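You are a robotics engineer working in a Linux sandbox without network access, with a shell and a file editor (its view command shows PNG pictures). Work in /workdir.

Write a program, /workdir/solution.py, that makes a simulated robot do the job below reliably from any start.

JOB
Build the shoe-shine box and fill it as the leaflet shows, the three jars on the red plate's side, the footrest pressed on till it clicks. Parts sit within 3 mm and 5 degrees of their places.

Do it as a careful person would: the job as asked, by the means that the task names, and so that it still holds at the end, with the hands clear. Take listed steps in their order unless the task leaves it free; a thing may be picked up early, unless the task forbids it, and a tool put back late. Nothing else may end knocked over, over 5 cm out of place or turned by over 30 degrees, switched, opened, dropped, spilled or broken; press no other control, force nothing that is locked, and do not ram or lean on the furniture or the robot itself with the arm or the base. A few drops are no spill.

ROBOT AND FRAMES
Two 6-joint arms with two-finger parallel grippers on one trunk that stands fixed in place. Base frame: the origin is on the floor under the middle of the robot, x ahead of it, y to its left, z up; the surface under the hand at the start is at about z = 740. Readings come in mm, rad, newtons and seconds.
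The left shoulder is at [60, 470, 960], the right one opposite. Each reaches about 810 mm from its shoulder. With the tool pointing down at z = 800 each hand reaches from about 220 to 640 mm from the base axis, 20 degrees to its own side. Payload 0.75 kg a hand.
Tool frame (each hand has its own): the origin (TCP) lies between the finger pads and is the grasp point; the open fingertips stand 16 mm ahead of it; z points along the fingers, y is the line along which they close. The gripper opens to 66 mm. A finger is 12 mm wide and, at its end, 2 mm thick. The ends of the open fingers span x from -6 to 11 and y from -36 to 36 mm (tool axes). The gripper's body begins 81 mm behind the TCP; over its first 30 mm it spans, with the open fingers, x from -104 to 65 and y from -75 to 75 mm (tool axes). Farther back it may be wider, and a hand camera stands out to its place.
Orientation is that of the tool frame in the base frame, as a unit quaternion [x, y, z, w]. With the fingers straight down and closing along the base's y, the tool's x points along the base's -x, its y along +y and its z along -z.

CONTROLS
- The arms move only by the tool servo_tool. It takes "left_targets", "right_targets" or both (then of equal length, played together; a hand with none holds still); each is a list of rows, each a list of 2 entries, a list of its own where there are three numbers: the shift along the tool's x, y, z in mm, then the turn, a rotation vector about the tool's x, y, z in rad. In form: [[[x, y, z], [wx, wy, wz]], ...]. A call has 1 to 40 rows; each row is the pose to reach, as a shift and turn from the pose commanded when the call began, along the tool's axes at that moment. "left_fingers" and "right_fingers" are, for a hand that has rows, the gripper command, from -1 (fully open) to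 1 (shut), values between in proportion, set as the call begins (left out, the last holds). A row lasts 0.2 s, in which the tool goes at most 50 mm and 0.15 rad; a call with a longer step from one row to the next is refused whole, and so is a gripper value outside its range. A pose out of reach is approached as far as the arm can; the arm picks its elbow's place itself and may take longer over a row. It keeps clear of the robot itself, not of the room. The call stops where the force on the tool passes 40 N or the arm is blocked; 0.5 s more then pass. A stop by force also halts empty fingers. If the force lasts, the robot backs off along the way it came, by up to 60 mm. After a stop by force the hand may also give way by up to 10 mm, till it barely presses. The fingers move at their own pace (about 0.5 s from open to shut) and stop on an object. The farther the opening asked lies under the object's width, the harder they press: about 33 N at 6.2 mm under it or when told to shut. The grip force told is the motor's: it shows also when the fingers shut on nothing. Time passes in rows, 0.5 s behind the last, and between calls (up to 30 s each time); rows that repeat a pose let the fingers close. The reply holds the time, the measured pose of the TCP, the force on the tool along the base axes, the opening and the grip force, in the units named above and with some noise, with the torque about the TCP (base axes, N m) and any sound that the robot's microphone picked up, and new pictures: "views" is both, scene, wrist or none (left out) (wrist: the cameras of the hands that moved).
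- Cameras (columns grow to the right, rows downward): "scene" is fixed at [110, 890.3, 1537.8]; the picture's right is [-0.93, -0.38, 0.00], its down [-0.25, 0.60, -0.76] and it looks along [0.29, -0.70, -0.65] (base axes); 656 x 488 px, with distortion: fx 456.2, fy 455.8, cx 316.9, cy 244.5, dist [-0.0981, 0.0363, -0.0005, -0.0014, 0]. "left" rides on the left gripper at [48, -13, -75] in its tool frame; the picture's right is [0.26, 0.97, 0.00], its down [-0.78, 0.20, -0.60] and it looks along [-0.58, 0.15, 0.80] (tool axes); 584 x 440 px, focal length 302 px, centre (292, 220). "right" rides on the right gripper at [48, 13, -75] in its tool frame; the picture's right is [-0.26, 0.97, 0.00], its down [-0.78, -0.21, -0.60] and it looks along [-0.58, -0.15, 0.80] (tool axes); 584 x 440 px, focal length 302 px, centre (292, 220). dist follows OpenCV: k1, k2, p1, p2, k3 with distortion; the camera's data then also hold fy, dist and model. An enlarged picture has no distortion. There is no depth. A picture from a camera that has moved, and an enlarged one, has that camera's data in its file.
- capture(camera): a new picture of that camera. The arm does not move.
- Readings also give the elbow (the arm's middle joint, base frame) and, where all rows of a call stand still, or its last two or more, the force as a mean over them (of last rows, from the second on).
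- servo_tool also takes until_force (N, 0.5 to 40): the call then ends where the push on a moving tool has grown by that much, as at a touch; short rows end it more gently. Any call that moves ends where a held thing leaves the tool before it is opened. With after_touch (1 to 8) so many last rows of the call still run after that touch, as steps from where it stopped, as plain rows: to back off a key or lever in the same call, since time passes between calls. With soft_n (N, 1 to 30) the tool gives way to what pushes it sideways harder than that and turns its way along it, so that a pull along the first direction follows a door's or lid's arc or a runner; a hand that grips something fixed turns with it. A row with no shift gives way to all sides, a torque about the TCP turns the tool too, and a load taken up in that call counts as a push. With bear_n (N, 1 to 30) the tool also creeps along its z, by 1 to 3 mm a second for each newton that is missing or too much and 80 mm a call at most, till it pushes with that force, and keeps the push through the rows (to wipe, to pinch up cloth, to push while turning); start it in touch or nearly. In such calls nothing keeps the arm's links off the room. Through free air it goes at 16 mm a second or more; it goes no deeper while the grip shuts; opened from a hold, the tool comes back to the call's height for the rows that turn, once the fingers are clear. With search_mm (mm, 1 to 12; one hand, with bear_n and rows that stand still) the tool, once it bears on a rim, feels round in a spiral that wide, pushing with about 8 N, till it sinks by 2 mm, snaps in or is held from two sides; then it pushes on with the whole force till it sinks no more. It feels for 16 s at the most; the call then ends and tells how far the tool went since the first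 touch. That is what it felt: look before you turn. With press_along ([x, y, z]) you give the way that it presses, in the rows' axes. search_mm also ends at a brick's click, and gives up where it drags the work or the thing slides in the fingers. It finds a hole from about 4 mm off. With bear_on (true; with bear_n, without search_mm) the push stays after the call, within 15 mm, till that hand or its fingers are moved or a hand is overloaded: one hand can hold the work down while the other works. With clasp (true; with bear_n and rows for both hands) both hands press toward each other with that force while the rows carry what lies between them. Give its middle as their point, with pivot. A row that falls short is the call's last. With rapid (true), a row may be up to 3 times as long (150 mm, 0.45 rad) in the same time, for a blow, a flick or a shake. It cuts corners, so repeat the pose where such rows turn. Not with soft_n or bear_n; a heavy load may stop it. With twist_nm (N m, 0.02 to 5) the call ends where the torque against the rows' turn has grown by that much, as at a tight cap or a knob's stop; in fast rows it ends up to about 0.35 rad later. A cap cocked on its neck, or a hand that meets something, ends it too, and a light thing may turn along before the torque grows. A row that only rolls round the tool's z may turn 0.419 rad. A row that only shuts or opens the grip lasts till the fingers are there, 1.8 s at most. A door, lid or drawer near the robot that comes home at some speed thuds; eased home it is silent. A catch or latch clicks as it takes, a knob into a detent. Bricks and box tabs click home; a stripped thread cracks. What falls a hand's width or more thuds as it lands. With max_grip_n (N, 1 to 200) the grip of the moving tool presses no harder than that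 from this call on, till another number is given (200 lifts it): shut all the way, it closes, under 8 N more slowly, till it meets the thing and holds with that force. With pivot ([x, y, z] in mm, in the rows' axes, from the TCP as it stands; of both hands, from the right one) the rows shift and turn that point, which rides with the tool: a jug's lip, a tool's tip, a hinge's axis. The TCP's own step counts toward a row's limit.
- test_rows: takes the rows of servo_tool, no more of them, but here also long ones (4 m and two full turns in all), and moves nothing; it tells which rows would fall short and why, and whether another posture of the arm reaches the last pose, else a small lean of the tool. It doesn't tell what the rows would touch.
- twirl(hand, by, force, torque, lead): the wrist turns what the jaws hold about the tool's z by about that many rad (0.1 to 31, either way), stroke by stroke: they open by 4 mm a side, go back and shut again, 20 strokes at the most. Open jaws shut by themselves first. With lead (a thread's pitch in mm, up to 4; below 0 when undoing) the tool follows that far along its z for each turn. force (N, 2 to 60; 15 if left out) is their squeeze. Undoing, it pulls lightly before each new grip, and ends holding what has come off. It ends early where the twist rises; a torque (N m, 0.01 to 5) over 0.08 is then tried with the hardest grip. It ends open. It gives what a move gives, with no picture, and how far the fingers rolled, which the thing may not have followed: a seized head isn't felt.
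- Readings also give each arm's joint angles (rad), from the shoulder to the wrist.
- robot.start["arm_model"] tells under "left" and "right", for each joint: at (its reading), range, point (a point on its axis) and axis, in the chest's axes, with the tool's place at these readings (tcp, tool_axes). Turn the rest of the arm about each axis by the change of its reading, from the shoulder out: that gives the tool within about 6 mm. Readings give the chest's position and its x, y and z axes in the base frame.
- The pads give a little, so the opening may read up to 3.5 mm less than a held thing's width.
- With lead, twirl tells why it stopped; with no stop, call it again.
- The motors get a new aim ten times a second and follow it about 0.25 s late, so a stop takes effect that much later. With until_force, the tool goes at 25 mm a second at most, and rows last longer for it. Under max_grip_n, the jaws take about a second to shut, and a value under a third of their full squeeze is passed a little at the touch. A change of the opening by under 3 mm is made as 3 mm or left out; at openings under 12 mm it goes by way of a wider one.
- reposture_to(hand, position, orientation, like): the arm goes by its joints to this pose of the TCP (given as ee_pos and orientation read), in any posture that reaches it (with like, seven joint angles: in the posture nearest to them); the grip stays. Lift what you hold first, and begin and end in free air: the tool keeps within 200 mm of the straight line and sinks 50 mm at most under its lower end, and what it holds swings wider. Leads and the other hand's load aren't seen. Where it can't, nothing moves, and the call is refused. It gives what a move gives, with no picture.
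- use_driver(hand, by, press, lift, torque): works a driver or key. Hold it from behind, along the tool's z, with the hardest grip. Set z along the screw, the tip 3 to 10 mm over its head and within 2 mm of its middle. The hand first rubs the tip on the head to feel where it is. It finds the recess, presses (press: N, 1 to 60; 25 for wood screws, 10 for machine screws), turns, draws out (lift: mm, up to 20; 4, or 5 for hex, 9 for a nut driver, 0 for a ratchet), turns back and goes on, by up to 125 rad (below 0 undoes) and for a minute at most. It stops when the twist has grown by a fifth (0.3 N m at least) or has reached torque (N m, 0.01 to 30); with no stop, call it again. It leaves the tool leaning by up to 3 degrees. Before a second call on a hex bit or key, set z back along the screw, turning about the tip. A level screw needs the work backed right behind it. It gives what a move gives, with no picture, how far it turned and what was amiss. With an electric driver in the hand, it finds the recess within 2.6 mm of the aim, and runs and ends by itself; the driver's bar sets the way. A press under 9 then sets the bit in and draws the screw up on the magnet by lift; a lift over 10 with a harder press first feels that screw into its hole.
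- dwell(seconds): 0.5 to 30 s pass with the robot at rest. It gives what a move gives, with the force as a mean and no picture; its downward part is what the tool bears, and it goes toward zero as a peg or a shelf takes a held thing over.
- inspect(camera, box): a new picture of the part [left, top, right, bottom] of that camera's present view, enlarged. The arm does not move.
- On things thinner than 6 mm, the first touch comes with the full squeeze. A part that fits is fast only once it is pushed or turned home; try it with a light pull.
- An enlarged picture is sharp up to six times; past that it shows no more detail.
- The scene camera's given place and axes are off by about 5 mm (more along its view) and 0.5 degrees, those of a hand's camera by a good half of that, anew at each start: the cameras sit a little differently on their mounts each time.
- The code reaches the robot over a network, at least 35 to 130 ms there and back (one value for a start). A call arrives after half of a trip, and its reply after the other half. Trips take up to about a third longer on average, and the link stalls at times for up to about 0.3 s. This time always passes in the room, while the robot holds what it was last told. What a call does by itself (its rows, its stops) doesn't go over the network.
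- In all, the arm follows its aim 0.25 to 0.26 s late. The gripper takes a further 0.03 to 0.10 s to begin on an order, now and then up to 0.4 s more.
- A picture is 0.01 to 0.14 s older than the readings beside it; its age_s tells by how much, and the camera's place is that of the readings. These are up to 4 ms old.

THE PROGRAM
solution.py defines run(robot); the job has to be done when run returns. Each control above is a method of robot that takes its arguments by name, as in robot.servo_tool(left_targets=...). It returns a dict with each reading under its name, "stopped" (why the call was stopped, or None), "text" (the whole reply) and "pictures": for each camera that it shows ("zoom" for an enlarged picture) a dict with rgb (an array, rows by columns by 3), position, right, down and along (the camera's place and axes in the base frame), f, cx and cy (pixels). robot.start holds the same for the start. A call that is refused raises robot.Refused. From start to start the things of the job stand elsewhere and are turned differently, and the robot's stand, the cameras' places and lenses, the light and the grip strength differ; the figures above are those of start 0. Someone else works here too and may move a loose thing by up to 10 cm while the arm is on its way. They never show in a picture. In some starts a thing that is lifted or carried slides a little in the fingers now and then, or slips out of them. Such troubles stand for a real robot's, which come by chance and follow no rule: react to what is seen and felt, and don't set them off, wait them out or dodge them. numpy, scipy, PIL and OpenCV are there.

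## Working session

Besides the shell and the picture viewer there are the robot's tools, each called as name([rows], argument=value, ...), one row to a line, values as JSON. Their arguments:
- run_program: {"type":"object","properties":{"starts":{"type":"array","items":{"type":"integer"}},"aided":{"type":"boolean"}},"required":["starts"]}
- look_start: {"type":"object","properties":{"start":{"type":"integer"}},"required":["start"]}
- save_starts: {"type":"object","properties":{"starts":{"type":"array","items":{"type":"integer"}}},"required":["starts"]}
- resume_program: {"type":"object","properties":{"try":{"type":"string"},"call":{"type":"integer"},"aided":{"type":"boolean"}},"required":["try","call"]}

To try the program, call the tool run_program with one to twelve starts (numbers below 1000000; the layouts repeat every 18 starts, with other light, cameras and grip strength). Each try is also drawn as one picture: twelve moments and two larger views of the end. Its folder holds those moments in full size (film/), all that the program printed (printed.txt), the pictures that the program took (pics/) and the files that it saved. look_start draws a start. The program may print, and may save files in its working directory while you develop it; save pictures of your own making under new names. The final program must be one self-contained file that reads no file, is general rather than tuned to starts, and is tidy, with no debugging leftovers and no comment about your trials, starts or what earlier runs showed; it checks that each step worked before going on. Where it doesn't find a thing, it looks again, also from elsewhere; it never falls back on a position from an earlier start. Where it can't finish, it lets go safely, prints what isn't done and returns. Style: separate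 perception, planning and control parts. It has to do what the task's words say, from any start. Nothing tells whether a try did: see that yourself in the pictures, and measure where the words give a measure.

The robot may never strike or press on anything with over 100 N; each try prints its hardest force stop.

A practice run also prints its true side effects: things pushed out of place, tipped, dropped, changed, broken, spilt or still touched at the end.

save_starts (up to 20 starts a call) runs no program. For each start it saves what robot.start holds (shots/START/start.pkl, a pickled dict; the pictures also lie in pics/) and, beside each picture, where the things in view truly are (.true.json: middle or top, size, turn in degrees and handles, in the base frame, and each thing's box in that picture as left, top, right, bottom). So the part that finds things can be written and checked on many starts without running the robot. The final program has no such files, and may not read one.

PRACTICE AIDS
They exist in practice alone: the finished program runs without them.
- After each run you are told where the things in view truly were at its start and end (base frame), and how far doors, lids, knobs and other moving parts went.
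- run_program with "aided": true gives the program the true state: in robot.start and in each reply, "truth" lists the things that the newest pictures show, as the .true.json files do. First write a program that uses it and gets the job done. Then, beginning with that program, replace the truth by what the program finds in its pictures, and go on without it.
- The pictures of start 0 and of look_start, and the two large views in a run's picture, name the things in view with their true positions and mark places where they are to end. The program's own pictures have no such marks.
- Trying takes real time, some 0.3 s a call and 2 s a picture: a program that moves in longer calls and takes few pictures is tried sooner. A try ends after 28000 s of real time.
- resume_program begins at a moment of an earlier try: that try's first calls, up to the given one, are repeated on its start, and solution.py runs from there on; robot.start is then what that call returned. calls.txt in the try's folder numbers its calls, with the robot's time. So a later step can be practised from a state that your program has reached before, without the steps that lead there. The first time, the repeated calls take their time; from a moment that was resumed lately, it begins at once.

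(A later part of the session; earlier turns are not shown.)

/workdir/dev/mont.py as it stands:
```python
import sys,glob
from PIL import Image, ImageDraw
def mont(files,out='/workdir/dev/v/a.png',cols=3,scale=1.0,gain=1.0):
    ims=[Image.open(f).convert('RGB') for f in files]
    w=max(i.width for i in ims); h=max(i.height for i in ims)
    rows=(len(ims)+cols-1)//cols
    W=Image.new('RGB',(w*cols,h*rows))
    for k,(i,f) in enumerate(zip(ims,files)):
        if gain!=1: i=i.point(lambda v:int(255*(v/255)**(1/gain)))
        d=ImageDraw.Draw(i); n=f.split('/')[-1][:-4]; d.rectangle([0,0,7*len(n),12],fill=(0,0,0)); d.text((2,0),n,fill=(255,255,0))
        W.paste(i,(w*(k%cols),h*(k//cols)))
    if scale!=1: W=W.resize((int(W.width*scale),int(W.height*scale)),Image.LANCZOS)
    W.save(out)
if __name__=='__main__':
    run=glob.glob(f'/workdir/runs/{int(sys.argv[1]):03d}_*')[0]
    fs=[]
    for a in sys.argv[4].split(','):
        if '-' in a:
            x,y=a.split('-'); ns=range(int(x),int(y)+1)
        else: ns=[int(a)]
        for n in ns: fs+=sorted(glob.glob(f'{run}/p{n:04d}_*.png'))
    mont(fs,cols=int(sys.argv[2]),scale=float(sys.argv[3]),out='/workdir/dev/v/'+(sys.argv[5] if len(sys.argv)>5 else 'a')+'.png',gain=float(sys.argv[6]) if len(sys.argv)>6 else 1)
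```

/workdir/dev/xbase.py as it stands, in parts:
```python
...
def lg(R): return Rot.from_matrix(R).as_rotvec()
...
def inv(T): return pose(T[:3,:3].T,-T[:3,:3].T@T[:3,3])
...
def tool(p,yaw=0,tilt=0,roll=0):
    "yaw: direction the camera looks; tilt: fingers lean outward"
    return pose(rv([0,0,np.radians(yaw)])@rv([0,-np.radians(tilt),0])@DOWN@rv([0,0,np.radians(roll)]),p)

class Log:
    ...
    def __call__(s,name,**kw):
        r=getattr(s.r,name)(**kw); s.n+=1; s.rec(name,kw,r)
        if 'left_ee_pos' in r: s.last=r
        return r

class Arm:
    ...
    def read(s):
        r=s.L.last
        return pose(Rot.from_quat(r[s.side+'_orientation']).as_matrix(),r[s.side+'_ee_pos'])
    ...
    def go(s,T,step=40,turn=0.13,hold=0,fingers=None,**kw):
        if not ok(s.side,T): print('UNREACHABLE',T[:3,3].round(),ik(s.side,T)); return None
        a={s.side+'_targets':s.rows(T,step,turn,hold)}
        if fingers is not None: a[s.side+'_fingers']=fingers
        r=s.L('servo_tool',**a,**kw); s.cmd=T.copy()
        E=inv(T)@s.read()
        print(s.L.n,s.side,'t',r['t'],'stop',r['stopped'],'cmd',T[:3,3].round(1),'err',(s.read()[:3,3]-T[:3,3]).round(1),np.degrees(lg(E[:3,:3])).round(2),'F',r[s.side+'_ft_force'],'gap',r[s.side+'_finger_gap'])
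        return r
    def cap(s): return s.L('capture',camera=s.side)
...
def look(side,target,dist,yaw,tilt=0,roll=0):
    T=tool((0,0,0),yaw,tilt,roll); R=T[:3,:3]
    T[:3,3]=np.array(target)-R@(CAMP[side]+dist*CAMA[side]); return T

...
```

View /workdir/dev/v/a.png

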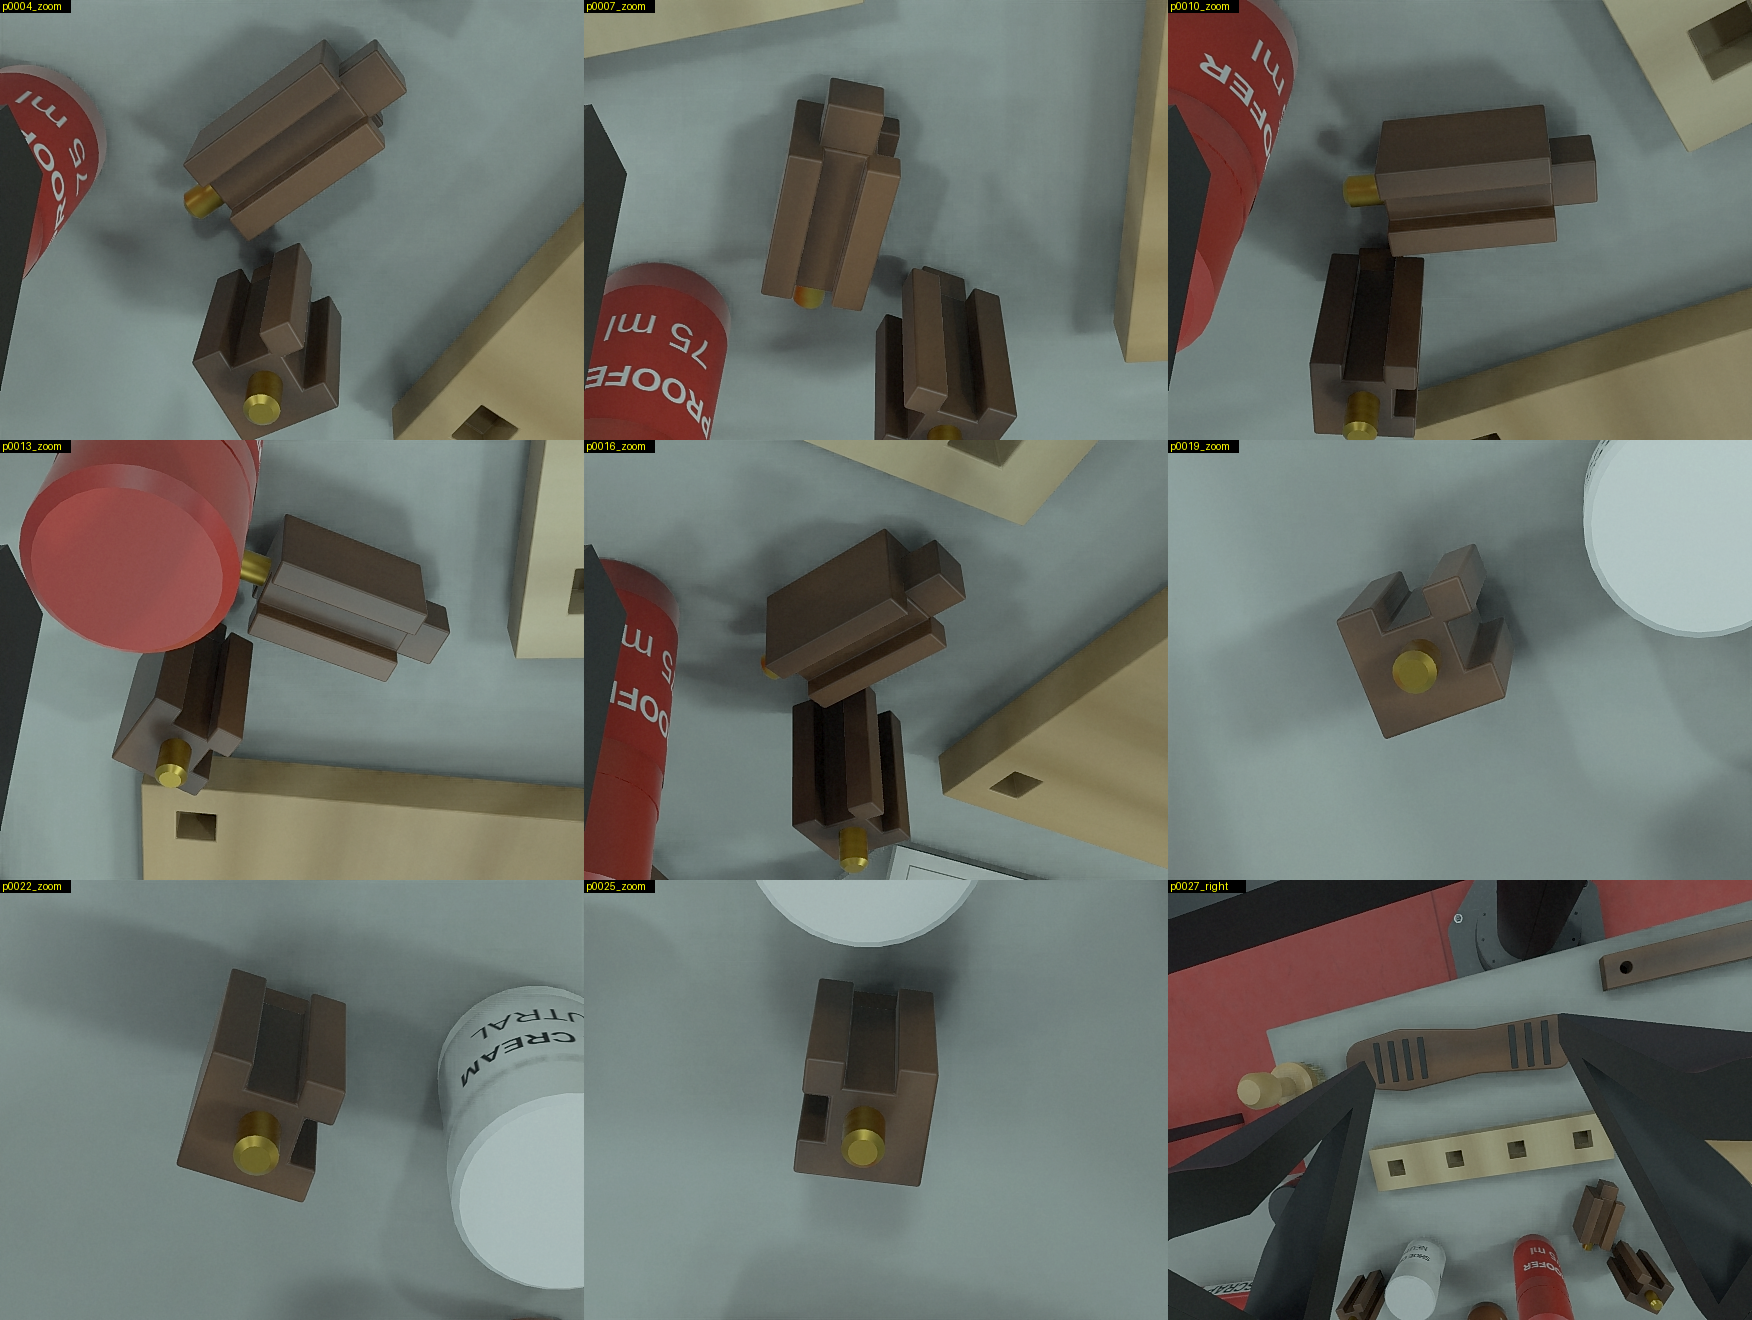

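View /workdir/dev/v/b.png

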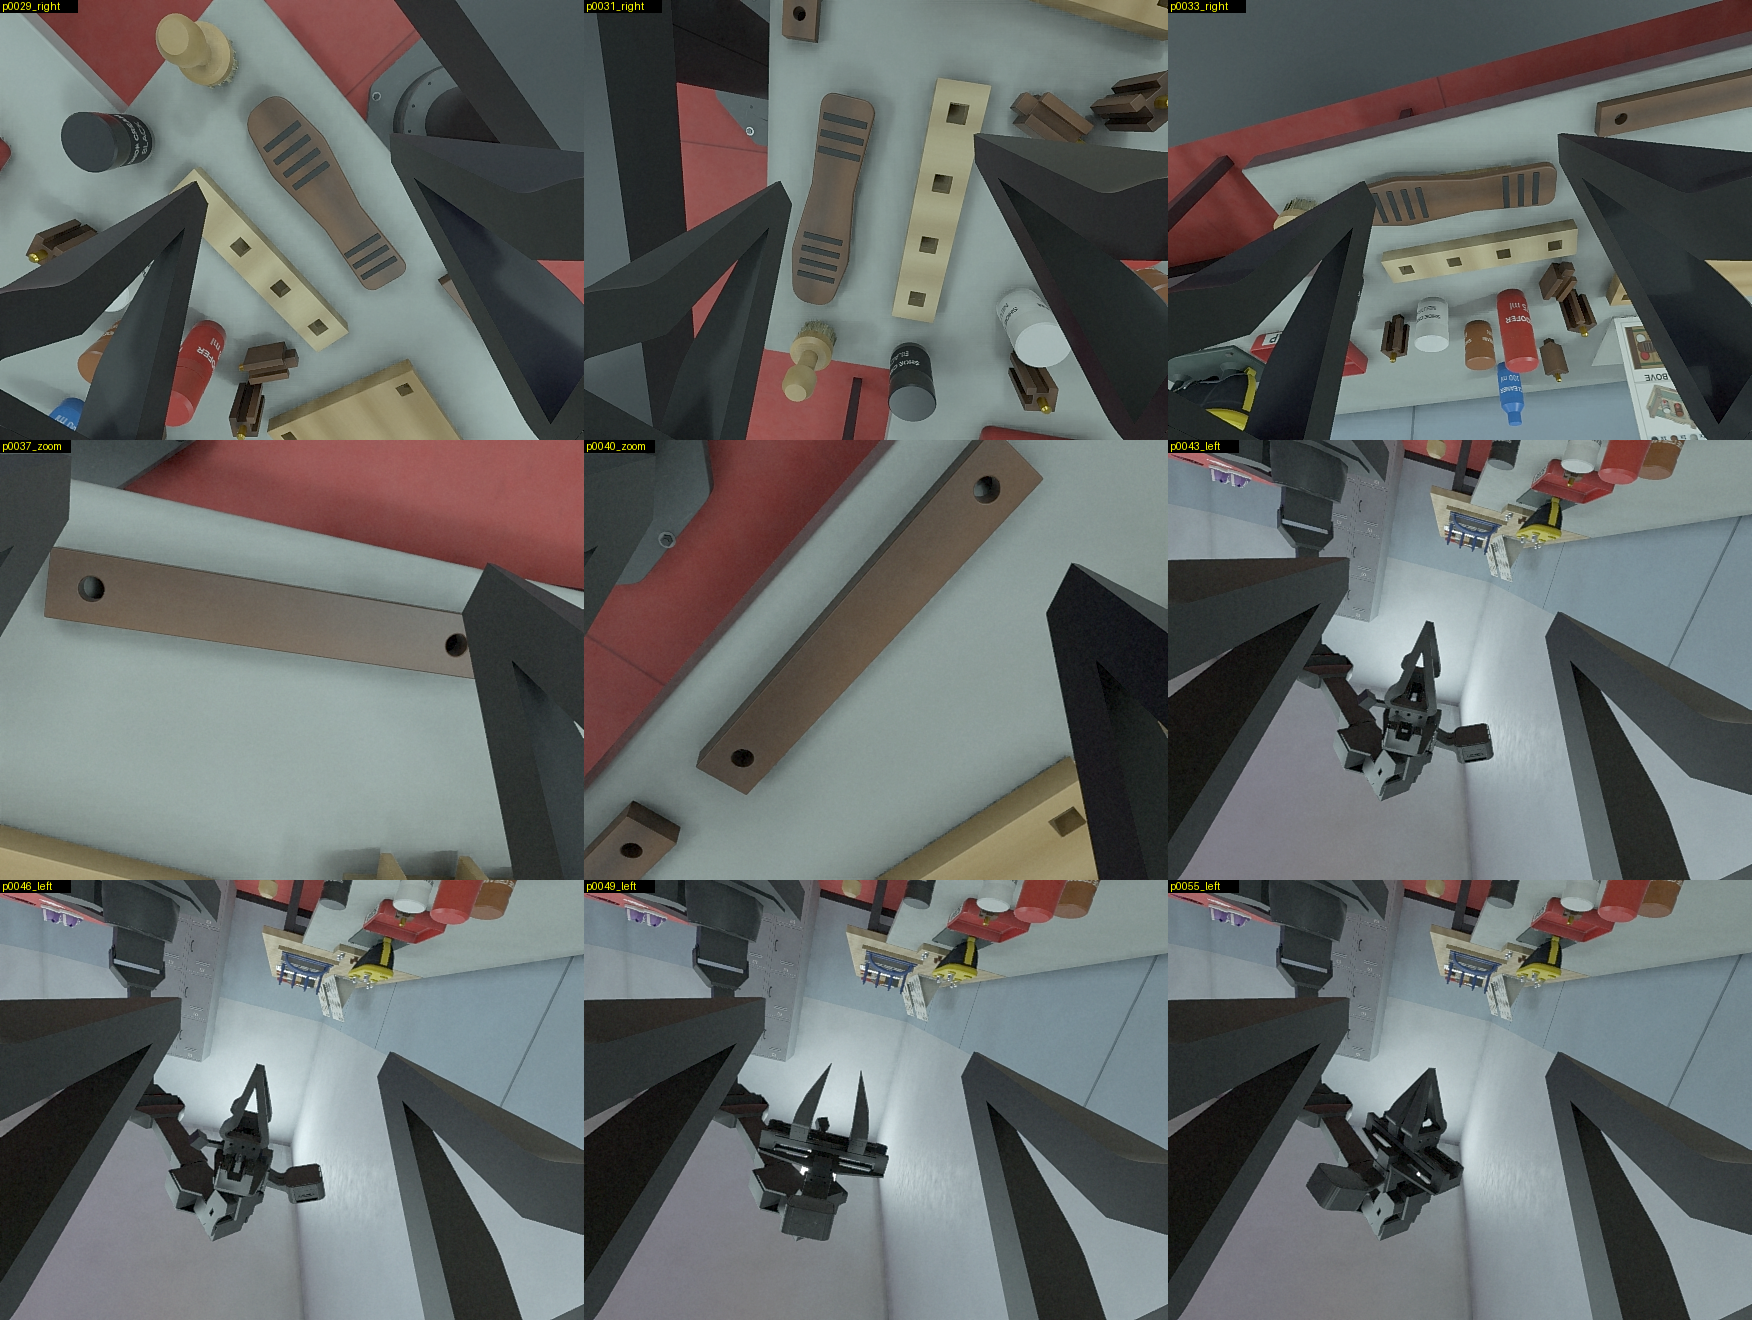

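```bash
cd /workdir; mkdir -p src
cat > src/a_geometry.py <<'E'
import itertools

import cv2
import numpy as np
from scipy.spatial import ConvexHull
from scipy.spatial.transform import Rotation

# ======================================================================================
# Geometry
# ======================================================================================

RAD = np.pi / 180
UP = np.array([0.0, 0.0, 1.0])


def vec(*values):
    return np.array(values, float)


def norm(v, axis=None):
    return np.linalg.norm(v, axis=axis)


def unit(v):
    v = np.asarray(v, float)
    return v / (np.linalg.norm(v, axis=-1, keepdims=True) + 1e-12)


def wrap(angle, period=2 * np.pi):
    return (angle + period / 2) % period - period / 2


def rot_x(a):
    c, s = np.cos(a), np.sin(a)
    return np.array([[1, 0, 0], [0, c, -s], [0, s, c]])


def rot_y(a):
    c, s = np.cos(a), np.sin(a)
    return np.array([[c, 0, s], [0, 1, 0], [-s, 0, c]])


def rot_z(a):
    c, s = np.cos(a), np.sin(a)
    return np.array([[c, -s, 0], [s, c, 0], [0, 0, 1]])


def rot_exp(w):
    return cv2.Rodrigues(np.array(w, float))[0]


def rot_log(R):
    return Rotation.from_matrix(R).as_rotvec()


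def pose(R=None, p=(0, 0, 0)):
    T = np.eye(4)
    if R is not None:
        T[:3, :3] = R
    T[:3, 3] = p
    return T


def shift(x=0.0, y=0.0, z=0.0):
    return pose(None, (x, y, z))


def upright(x, y, z, yaw=0.0):
    return pose(rot_z(yaw), (x, y, z))


def inverse(T):
    return pose(T[:3, :3].T, -T[:3, :3].T @ T[:3, 3])


def apply(T, points):
    return np.asarray(points, float) @ T[:3, :3].T + T[:3, 3]


def twist(d):
    """The pose that a shift d[:3] and a rotation vector d[3:] describe."""
    return pose(rot_exp(d[3:]), d[:3])


def untwist(T):
    return np.r_[T[:3, 3], rot_log(T[:3, :3])]


def yaw_of(T):
    return float(np.arctan2(T[1, 0] - T[0, 1], T[0, 0] + T[1, 1]))


def tilt_of(T):
    return float(np.arccos(np.clip(T[2, 2], -1, 1)))


def spread(x, y, z, rx, ry, rz):
    """Standard deviations of a pose, given in mm and degrees."""
    return vec(x, y, z, rx * RAD, ry * RAD, rz * RAD)


class Frame:
    """A pose that rides on a parent frame, or stands in the base frame."""

    def __init__(self, T=None, parent=None):
        self.T = np.eye(4) if T is None else T.copy()
        self.parent = parent

    def world(self):
        return self.T if self.parent is None else self.parent.world() @ self.T

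    def chain(self):
        return [self] + ([] if self.parent is None else self.parent.chain())

    def put(self, T):
        self.T = T.copy() if self.parent is None else inverse(self.parent.world()) @ T

    def attach(self, parent):
        T = self.world()
        self.parent = parent
        self.put(T)


class Shape:
    """The edges of a thing, as points with tangents, and its volume, as convex solids."""

    def __init__(self):
        self.points = np.zeros((0, 3))
        self.tangents = np.zeros((0, 3))
        self.outward = np.zeros((0, 3))
        self.edge = np.zeros(0, int)
        self.tubes = []
        self.solids = []
        self.corners = []

    def _add_edge(self, points, tangents, outward):
        number = self.edge[-1] + 1 if len(self.edge) else 0
        self.points = np.vstack([self.points, points])
        self.tangents = np.vstack([self.tangents, np.broadcast_to(tangents, points.shape)])
        self.outward = np.vstack([self.outward, np.broadcast_to(outward, points.shape)])
        self.edge = np.r_[self.edge, np.full(len(points), number)]

    def line(self, a, b, outward=(0, 0, 1)):
        a, b = vec(*a), vec(*b)
        length = norm(b - a)
        margin = min(1.0, 0.3 * length)
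        along = np.linspace(margin, length - margin, max(2, int(length)))
        self._add_edge(a + along[:, None] * unit(b - a), unit(b - a), unit(outward))
        return self

    def ring(self, z, radius, x=0.0, y=0.0, facing=1.0):
        a = np.linspace(0, 2 * np.pi, max(24, int(6 * radius)), endpoint=False)
        radial = np.c_[np.cos(a), np.sin(a), 0 * a]
        self._add_edge(vec(x, y, z) + radius * radial, np.cross(UP, radial), unit(radial + facing * UP))
        return self

    def solid(self, corners):
        corners = np.array(corners, float)
        planes = ConvexHull(corners).equations
        _, first = np.unique(planes.round(5), axis=0, return_index=True)
        self.solids.append(planes[first])
        self.corners.append(corners)
        return self

    def block(self, box):
        return self.solid(list(itertools.product(box[0:2], box[2:4], box[4:6])))

    def lathe(self, profile, x=0.0, y=0.0):
        """A round body from (z, radius) pairs."""
        a = np.linspace(0, 2 * np.pi, 16, endpoint=False)
        for (z0, r0), (z1, r1) in zip(profile[:-1], profile[1:]):
            if z1 > z0:
                self.solid([(x + r * np.cos(t), y + r * np.sin(t), z) for z, r in ((z0, r0), (z1, r1)) for t in a])
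                self.tubes.append((x, y, z0, r0, z1, r1))
        return self

    def carved(self, add, cut=()):
        """A body of the boxes `add` less the boxes `cut`, each (x0, x1, y0, y1, z0, z1)."""
        boxes = np.array(list(add) + list(cut), float)
        grid = [np.unique(boxes[:, 2 * k:2 * k + 2]) for k in range(3)]
        full = np.zeros([len(g) - 1 for g in grid], bool)
        for n, box in enumerate(boxes):
            full[tuple(slice(*np.searchsorted(grid[k], box[2 * k:2 * k + 2])) for k in range(3))] = n < len(add)
        self._carved_edges(grid, np.pad(full, 1))
        self._carved_solids(grid, full)
        return self

    def _carved_edges(self, grid, full):
        signs = np.array([[-1, -1], [-1, 1], [1, -1], [1, 1]])
        for k in range(3):
            u, v = [axis for axis in range(3) if axis != k]
            cells = full.transpose(u, v, k)
            for i, j in itertools.product(range(len(grid[u])), range(len(grid[v]))):
                around = [tuple(c) for c in cells[i:i + 2, j:j + 2, 1:-1].reshape(4, -1).T]
                start = 0
                for filled, run in itertools.groupby(around):
                    end = start + len(list(run))
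                    if sum(filled) in (1, 3):
                        a, b, outward = np.zeros((3, 3))
                        a[[u, v, k]] = grid[u][i], grid[v][j], grid[k][start]
                        b[[u, v, k]] = grid[u][i], grid[v][j], grid[k][end]
                        outward[[u, v]] = -signs[list(filled)].sum(0)
                        self.line(a, b, outward)
                    start = end

    def _carved_solids(self, grid, full):
        todo = full.copy()
        while todo.any():
            low = np.argwhere(todo)[0]
            span = np.array([low, low + 1])
            for k, (end, step) in itertools.product(range(3), ((1, 1), (0, -1))):
                while 0 <= span[end, k] + step <= full.shape[k]:
                    span[end, k] += step
                    if not full[tuple(map(slice, *span))].all():
                        span[end, k] -= step
                        break
            todo[tuple(map(slice, *span))] = False
            self.block([grid[k][span[end, k]] for k in range(3) for end in (0, 1)])

    def done(self):
        corners = np.vstack(self.corners)
        self.low, self.high = corners.min(0), corners.max(0)
        self.middle = (self.low + self.high) / 2
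        self.radius = norm(self.high - self.low) / 2
        self.planes = np.vstack(self.solids)
        self.first_plane = np.cumsum([0] + [len(s) for s in self.solids[:-1]])
        return self

    def contour(self, eye):
        """Edge points, tangents, outward directions and edge numbers as seen from `eye`."""
        parts = [(self.points, self.tangents, self.outward, self.edge)]
        for n, (x, y, z0, r0, z1, r1) in enumerate(self.tubes):
            slope = (r1 - r0) / (z1 - z0)
            away = np.hypot(eye[0] - x, eye[1] - y)
            reach = r0 + slope * (eye[2] - z0)
            if abs(reach) >= away or z1 - z0 < 3:
                continue
            z = np.linspace(z0 + 0.7, z1 - 0.7, int(z1 - z0))
            for side in (0, 1):
                a = np.arctan2(eye[1] - y, eye[0] - x) + (2 * side - 1) * np.arccos(reach / away)
                radial = vec(np.cos(a), np.sin(a), 0)
                points = vec(x, y, 0) + np.outer(r0 + slope * (z - z0), radial) + np.outer(z, UP)
                parts.append((points, np.tile(unit(UP + slope * radial), (len(z), 1)),
                              np.tile(radial, (len(z), 1)), np.full(len(z), 1000 + 2 * n + side)))
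        return [np.concatenate(column) for column in zip(*parts)]

    def crossing(self, points, eye):
        """How many mm of the way from each point to `eye` lie inside the shape."""
        a = points @ self.planes[:, :3].T + self.planes[:, 3]
        b = self.planes[:, :3] @ eye + self.planes[:, 3]
        slope = np.where(np.abs(a - b) < 1e-9, 1e-9, a - b)
        t = a / slope
        enter = np.maximum.reduceat(np.where(slope > 0, t, 0), self.first_plane, axis=1).clip(0, None)
        leave = np.minimum.reduceat(np.where(slope < 0, t, 1), self.first_plane, axis=1).clip(None, 1)
        return (leave - enter).clip(0, None).max(1) * norm(points - eye, 1)

    def distance(self, points):
        """A lower bound of each point's distance from the shape, below zero inside it."""
        a = points @ self.planes[:, :3].T + self.planes[:, 3]
        return np.maximum.reduceat(a, self.first_plane, axis=1).min(1)


class Body(Frame):
    def __init__(self, shape, T=None, parent=None):
        super().__init__(T, parent)
        self.shape = shape
E
cat > dev/fit0.py <<'E'
# offline fitter used to measure the parts
import json,glob,sys,pickle
exec(open('/workdir/src/a_geometry.py').read())
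np.set_printoptions(suppress=True,linewidth=200,precision=3)
def load(run):
    d=glob.glob(f'/workdir/runs/{run:03d}_*')[0]; out={}; last=None
    for l in open(d+'/log.jsonl'):
        e=json.loads(l); e['dir']=d
        if 'left_ee_pos' in e['r']: last=e['r']
        e['state']=last; out[e['n']]=e
    return out
def campose(p): 
    R=np.array([p['right'],p['down'],p['along']]).T; U,_,V=np.linalg.svd(R); return pose(U@V,p['position'])
class View(Frame):
    def __init__(s,e,cam=None,file=None):
        cam=cam or list(e['r']['pics'])[0]; p=e['r']['pics'][cam]
        super().__init__(campose(p)); s.T0=s.T.copy(); s.f=p['f']; s.c=vec(p['cx'],p['cy']); s.e=e
        s.rgb=cv2.imread(file or f"{e['dir']}/p{e['n']:04d}_{cam}.png")[:,:,::-1].copy()
        s.img=cv2.GaussianBlur(s.rgb.astype(np.float32),(0,0),0.7); s.size=vec(s.rgb.shape[1],s.rgb.shape[0])
    def project(s,P):
        Q=apply(inverse(s.world()),P); return Q[...,:2]/Q[...,2:]*s.f+s.c-PIX
    def ray(s,u): return unit(s.world()[:3,:3]@np.r_[(np.asarray(u)+PIX-s.c)/s.f,1])
    def hit(s,u,z):
        r=s.ray(u); o=s.world()[:3,3]; return o+r*(z-o[2])/r[2]
PIX=0.5
def samples(v,b,occ,spacing=5):
    W=b.world(); C=v.world(); eye=C[:3,3]
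    P0,D0,O,E=b.shape.contour(apply(inverse(W),eye))
    P=apply(W,P0); D=D0@W[:3,:3].T
    Q=apply(inverse(C),P); u=v.project(P); du=v.project(P+0.1*D)-u; L=norm(du,1)*10
    k=(Q[:,2]>10)&(u>4).all(1)&(u<v.size-5).all(1)&(L>0.25*v.f/Q[:,2])
    c=np.floor(np.cumsum(L*k)/spacing); k&=np.r_[True,np.diff(c)>0]
    k=np.flatnonzero(k); Pt=P[k]+0.05*O[k]@W[:3,:3].T; ok=np.ones(len(k),bool)
    for o in occ:
        I=inverse(o.world()); ok&=o.shape.crossing(apply(I,Pt),apply(I,eye))<(0.3 if o is b else 1.5)
    k=k[ok]; t=unit(du[k]); n=np.c_[-t[:,1],t[:,0]]
    Q=Q[k]; G=(np.c_[n,-(n*Q[:,:2]).sum(1)/Q[:,2]]*v.f/Q[:,2:])@C[:3,:3].T
    return dict(P=P[k],P0=P0[k],D0=D0[k],u=u[k],n=n,t=t,G=G,E=E[k])
def peaks(v,S,R,minstr=1.5):
    s=np.arange(-R-1,R+1.01,0.5); acc=0
    for dt in (-1.5,0,1.5):
        U=(S['u'][:,None]+s[None,:,None]*S['n'][:,None]+dt*S['t'][:,None]).astype(np.float32)
        acc=acc+cv2.remap(v.img,U[...,0],U[...,1],cv2.INTER_CUBIC,borderMode=cv2.BORDER_REPLICATE)/3
    g=norm(acc[:,2:]-acc[:,:-2],2); s=s[1:-1]
    a,b,c=g[:,:-2],g[:,1:-1],g[:,2:]; pk=(b>a)&(b>=c)&(b>minstr)
    off=s[1:-1]+0.25*(a-c)/np.minimum(a-2*b+c,-1e-6)
    sc=np.where(pk,np.sqrt(np.minimum(b,15))*np.exp(-0.5*(s[1:-1]/(0.6*R))**2),0); j=sc.argmax(1); i=np.arange(len(j))
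    return off[i,j],np.where(sc[i,j]>0,np.minimum(b[i,j],8)/8,0)
def fit(views,bodies,free,occ=None,Rs=(12,8,5,3,3,2),dims=None,build=None,mask=None,verbose=False):
    "free: {frame: sigma6}; dims: {name:value} free dims; build(dims)->sets body.shape"
    fr=list(free); T0={f:f.T.copy() for f in fr}; names=list(dims or {}); N=6*len(fr)+len(names); d0=dict(dims or {})
    for R in Rs:
        rows=[];res=[];ws=[]
        if names:
            alt=[]
            for nm in names:
                build({**dims,nm:dims[nm]+1e-3}); alt.append({b:b.shape for b in bodies})
            build(dims)
        for v in views:
            for b in bodies:
                S=samples(v,b,occ or bodies)
                if mask: 
                    k=mask(v,S); S={a:x[k] for a,x in S.items()}
                if len(S['u'])==0: continue
                r,w=peaks(v,S,R); J=np.zeros((len(r),N))
                for i,f in enumerate(fr):
                    sg=(f in b.chain())-(f in v.chain())
                    if sg:
                        W=f.world(); J[:,6*i:6*i+3]=sg*S['G']@W[:3,:3]; J[:,6*i+3:6*i+6]=sg*np.cross(S['P']-W[:3,3],S['G'])@W[:3,:3]
                if names:
                    from scipy.spatial import cKDTree
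                    eye=apply(inverse(b.world()),v.world()[:3,3])
                    for i,nm in enumerate(names):
                        Pa,Da,_,_=alt[i][b].contour(eye); _,j=cKDTree(np.c_[Pa,5*np.abs(Da)]).query(np.c_[S['P0'],5*np.abs(S['D0'])])
                        d=Pa[j]-S['P0']; d-=S['D0']*(d*S['D0']).sum(1,keepdims=True); d/=1e-3; d[norm(d,1)>3]=0
                        J[:,6*len(fr)+i]=(S['G']*(d@b.world()[:3,:3].T)).sum(1)
                rows.append(J);res.append(r);ws.append(w)
        J=np.vstack(rows);r=np.concatenate(res);w0=np.concatenate(ws)
        sig=np.r_[np.concatenate([free[f] for f in fr]),np.full(len(names),3.)]+1e-6
        x0=np.r_[np.concatenate([untwist(inverse(T0[f])@f.T) for f in fr]),[dims[n]-d0[n] for n in names]]
        x=np.zeros(N)
        for it in range(8):
            c=max(R*0.7**it,0.7); e=r-J@x; w=w0/(1+(e/c)**2)**2
            H=J.T@(J*w[:,None])+np.diag(1/sig**2); x=np.linalg.solve(H,J.T@(w*r)-x0/sig**2)
        for i,f in enumerate(fr): f.T=f.T@twist(x[6*i:6*i+6])
        if names and R<=5:
            for i,n in enumerate(names): dims[n]+=x[6*len(fr)+i]
            build(dims)
        e=r-J@x; inl=(np.abs(e)<1)&(w0>0)
        if verbose: print(R,len(r),inl.mean().round(2),e[inl].std().round(2))
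    sd=np.sqrt(np.diag(np.linalg.inv(H)))
    if names: print({n:(round(float(dims[n]),2),round(float(sd[6*len(fr)+i]),2)) for i,n in enumerate(names)})
    return inl.mean(),e[inl].std(),sd
def draw(v,bodies,occ=None,k=1,gain=1.3):
    im=(255*(v.rgb/255.)**(1/gain)).astype(np.uint8)[:,:,::-1].copy()
    if k!=1: im=cv2.resize(im,None,fx=k,fy=k,interpolation=cv2.INTER_CUBIC)
    for b in bodies:
        for u in samples(v,b,occ or bodies,4)['u']:
            x,y=((u+0.5)*k-0.5).round().astype(int); im[y:y+1+(k>1),x:x+1+(k>1)]=(0,255,255)
    cv2.putText(im,str(v.e['n']),(3,14),0,0.5,(255,255,255)); return im
def sheet(ims,cols=3,name='a'):
    h=max(i.shape[0] for i in ims); w=max(i.shape[1] for i in ims); W=np.zeros((h*((len(ims)+cols-1)//cols),w*cols,3),np.uint8)
    for k,i in enumerate(ims): W[h*(k//cols):h*(k//cols)+i.shape[0],w*(k%cols):w*(k%cols)+i.shape[1]]=i
    cv2.imwrite(f'/workdir/dev/v/{name}.png',W)
def pnp(v,P,U):
    K=np.array([[v.f,0,v.c[0]-PIX],[0,v.f,v.c[1]-PIX],[0,0,1]]); I=inverse(v.T)
    ok,r,t=cv2.solvePnP(np.array(P,float),np.array(U,float),K,None,rot_log(I[:3,:3]).reshape(3,1).copy(),I[:3,3].reshape(3,1).copy(),True)
    v.T=inverse(pose(rot_exp(r.ravel()),t.ravel()))
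def notfinger(v,S):
    U=S['u'].round().astype(int); k=np.ones(len(U),bool)
    if not hasattr(v,'dark'):
        g=cv2.GaussianBlur(v.rgb.astype(np.float32),(0,0),1.5); d=((g.max(2)<50)&(g.max(2)-g.min(2)<11)).astype(np.uint8)
        d=cv2.morphologyEx(d,cv2.MORPH_OPEN,np.ones((13,13))); v.dark=cv2.dilate(d,np.ones((9,9)))
    return v.dark[U[:,1],U[:,0]]==0
E
cat > dev/e3.py <<'E'
def run(robot):
    L=Log(robot); l=Arm(L,'left'); r=Arm(L,'right')
    F=[t for t in robot.start['truth'] if t['name']=='box floor'][0]['centre']
    rng=np.random.default_rng(1)
    L('inspect',camera='scene',box=[0,0,656,488])
    for a,o,s in((l,r,1),(r,l,-1)):
        o.go(tool((300,-s*400,1050),0),hold=1)
        n=0
        while n<16:
            yaw=-s*45+rng.uniform(-75,75); T=look(a.side,np.array([F[0],F[1],760])+np.r_[rng.uniform(-30,30,2),0],rng.uniform(250,420),yaw,rng.uniform(-20,30),0)
            if T[2,3]<900 or T[0,3]>520 or abs(T[1,3])>330 or not ok(a.side,T): continue
            if np.linalg.norm(lg(a.cmd[:3,:3].T@T[:3,:3]))>1.5: continue
            a.go(T,hold=2); a.cap(); n+=1
        if s==1:
            T=look('left',(F[0]-20,F[1]+60,760),230,-45,0); T[2,3]=890
            a.go(T,hold=2); a.cap()
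            for ax in range(3):
                for d in [2,4,6,8,10,12,10,8,6,4,2,0,-2,-4,-6,-8,-10,-12,0]:
                    U=T.copy(); U[ax,3]+=d; a.go(U,hold=1)
                    if ax==1 or d%4==0: a.cap()
E
cat dev/xbase.py dev/e3.py > solution.py
```

```text
(no output)
```

run_program(starts=[17], aided=true)

```text
start 17: the program ran to its end; ended at 136 s after 165 calls; force stops 0; side effects: none; picture: runs/006_start17/film.png
truly, at the start (base frame, mm): box floor middle [455.0, 80.0, 750.0], turned -90.0 degrees; long green panel middle [448.0, 487.0, 769.0], turned 3.0 degrees; short green panel middle [452.0, 407.0, 769.0], turned 3.0 degrees; slotted divider middle [456.0, 327.0, 769.0], turned 3.0 degrees; brown rail middle [289.0, 232.0, 746.0], turned -8.0 degrees; long green panel middle [450.0, 447.0, 769.0], turned 3.0 degrees; short green panel middle [454.0, 367.0, 769.0], turned 3.0 degrees; slotted divider middle [458.0, 287.0, 769.0], turned 3.0 degrees; brown rail middle [287.0, -29.0, 746.0], turned 0.0 degrees; handle board middle [446.0, 527.0, 813.0], turned 3.0 degrees; corner post middle [635.0, -155.0, 775.0], turned -103.0 degrees; corner post middle [565.0, -280.0, 775.0], turned 42.0 degrees; corner post middle [546.0, -356.0, 775.0], turned -65.0 degrees; corner post middle [574.0, -108.0, 775.0], turned -107.0 degrees; black cream jar middle [475.0, -326.0, 771.0], turned -27.0 degrees; brown cream jar middle [662.0, -69.0, 771.0], turned 178.0 degrees
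truly, at the end (base frame, mm): box floor middle [455.0, 80.0, 750.0], turned -90.0 degrees; long green panel middle [448.0, 487.0, 769.0], turned 3.0 degrees; short green panel middle [452.0, 407.0, 769.0], turned 3.0 degrees; slotted divider middle [456.0, 327.0, 769.0], turned 3.0 degrees; brown rail middle [289.0, 232.0, 746.0], turned -8.0 degrees; long green panel middle [450.0, 447.0, 769.0], turned 3.0 degrees; short green panel middle [454.0, 367.0, 769.0], turned 3.0 degrees; slotted divider middle [458.0, 287.0, 769.0], turned 3.0 degrees; brown rail middle [287.0, -29.0, 746.0], turned 0.0 degrees; handle board middle [446.0, 527.0, 813.0], turned 3.0 degrees; corner post middle [635.0, -155.0, 775.0], turned -103.0 degrees; corner post middle [565.0, -280.0, 775.0], turned 42.0 degrees; corner post middle [546.0, -356.0, 775.0], turned -65.0 degrees; corner post middle [574.0, -108.0, 775.0], turned -107.0 degrees; black cream jar middle [475.0, -326.0, 771.0], turned -27.0 degrees; brown cream jar middle [662.0, -69.0, 771.0], turned 178.0 degrees
0.22 -0.96 -0.18] F [1.4, -0.8, 3.1] gap 66.0
128 left t 94.9 stop None cmd [359.2 184.  880. ] err [ 1.9 -1.6  6.4] [ 0.18 -1.07 -0.23] F [0.6, -0.4, 2.9] gap 66.0
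129 left t 95.9 stop None cmd [359.2 184.  878. ] err [ 1.8 -1.8  6.1] [ 0.22 -0.96 -0.23] F [0.6, -0.5, 3.6] gap 66.0
131 left t 96.9 stop None cmd [359.2 184.  890. ] err [-2.3  2.1 -5.7] [ 0.22  0.53 -0.23] F [-2.6, 2.2, -3.7] gap 66.0
133 left t 99.2 stop None cmd [ 300.  400. 1050.] err [-1.5  0.  -7.5] [0.57 1.03 0.11] F [1.0, -0.4, -4.7] gap 66.0
134 right t 102.5 stop None cmd [398.1 -71.7 964.3] err [ 0.9 -2.8  3.6] [0.65 0.2  0.27] F [-8.0, -10.6, -3.9] gap 66.0
136 right t 105.2 stop None cmd [298.6  36.8 961.4] err [ 2.4 -0.9  2.1] [ 0.49 -0.07 -0.03] F [-6.3, -15.3, -3.9] gap 66.0
138 right t 107.8 stop None cmd [397.1 -37.6 939.6] err [0.3 0.4 0.1] [0.38 0.19 0.07] F [-11.0, -12.5, -3.0] gap 66.0
140 right t 110.1 stop None cmd [ 274.2   -2.5 1035.8] err [2.1 0.9 0.6] [0.68 0.03 0.13] F [-6.2, -14.8, -5.8] gap 66.0
142 right t 112.1 stop None cmd [260.5  52.9 965.3] err [  0.9  -0.2 -12.9] [ 1.68  0.33 -0.32] F [4.0, 13.1, 3.5] gap 66.0
144 right t 114.6 stop None cmd [297.7 -88.2 951. ] err [  0.4   0.3 -12.6] [ 0.46  1.72 -0.01] F [5.0, 10.1, 0.3] gap 66.0
146 right t 117.2 stop None cmd [223.7  64.2 944.5] err [ 1.9 -0.7 -1.1] [ 0.42 -0.57  0.02] F [-3.4, -15.7, -2.8] gap 66.0
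148 right t 118.8 stop None cmd [306.   26.7 913.5] err [ 1.7 -0.7  0. ] [ 0.5  -0.33 -0.06] F [-6.8, -14.0, -2.8] gap 66.0
150 right t 121.7 stop None cmd [ 433.3 -107.4  928.9] err [ -2.5   1.4 -16.6] [-1.03  1.24  0.51] F [7.8, 5.8, -1.8] gap 66.0
152 right t 123.3 stop None cmd [ 439.2 -194.5  914.5] err [  0.4  -1.7 -11.3] [-1.21  0.82  0.53] F [9.1, 6.7, -0.7] gap 66.0
154 right t 125.2 stop None cmd [339.5 -73.6 913.6] err [-0.  -5.4  0.6] [ 0.52 -0.18 -0.01] F [-5.3, -7.6, -1.0] gap 66.0
156 right t 127.5 stop None cmd [314.8  23.9 916. ] err [ 2.9 -2.1  1.6] [ 0.48 -0.27 -0.35] F [-6.0, -13.2, -2.2] gap 66.0
158 right t 129.1 stop None cmd [214.6  12.9 903.7] err [  4.    0.1 -16.7] [ 1.88  1.15 -0.5 ] F [2.8, 11.1, -2.0] gap 66.0
160 right t 130.9 stop None cmd [ 283.7  -17.3 1019.1] err [ 0.2  0.6 -0.3] [ 0.69 -0.54  0.16] F [-7.2, -12.7, -6.2] gap 66.0
162 right t 133.0 stop None cmd [364.4 -52.  994.6] err [ 0.6 -1.7  0.3] [0.3  0.05 0.23] F [-9.7, -12.7, -4.6] gap 66.0
164 right t 135.8 stop None cmd [225.2  80.3 952.6] err [ 0.4  0.3 -1.8] [ 0.53 -0.49 -0.4 ] F [-3.6, -18.0, -3.3] gap 66.0
```

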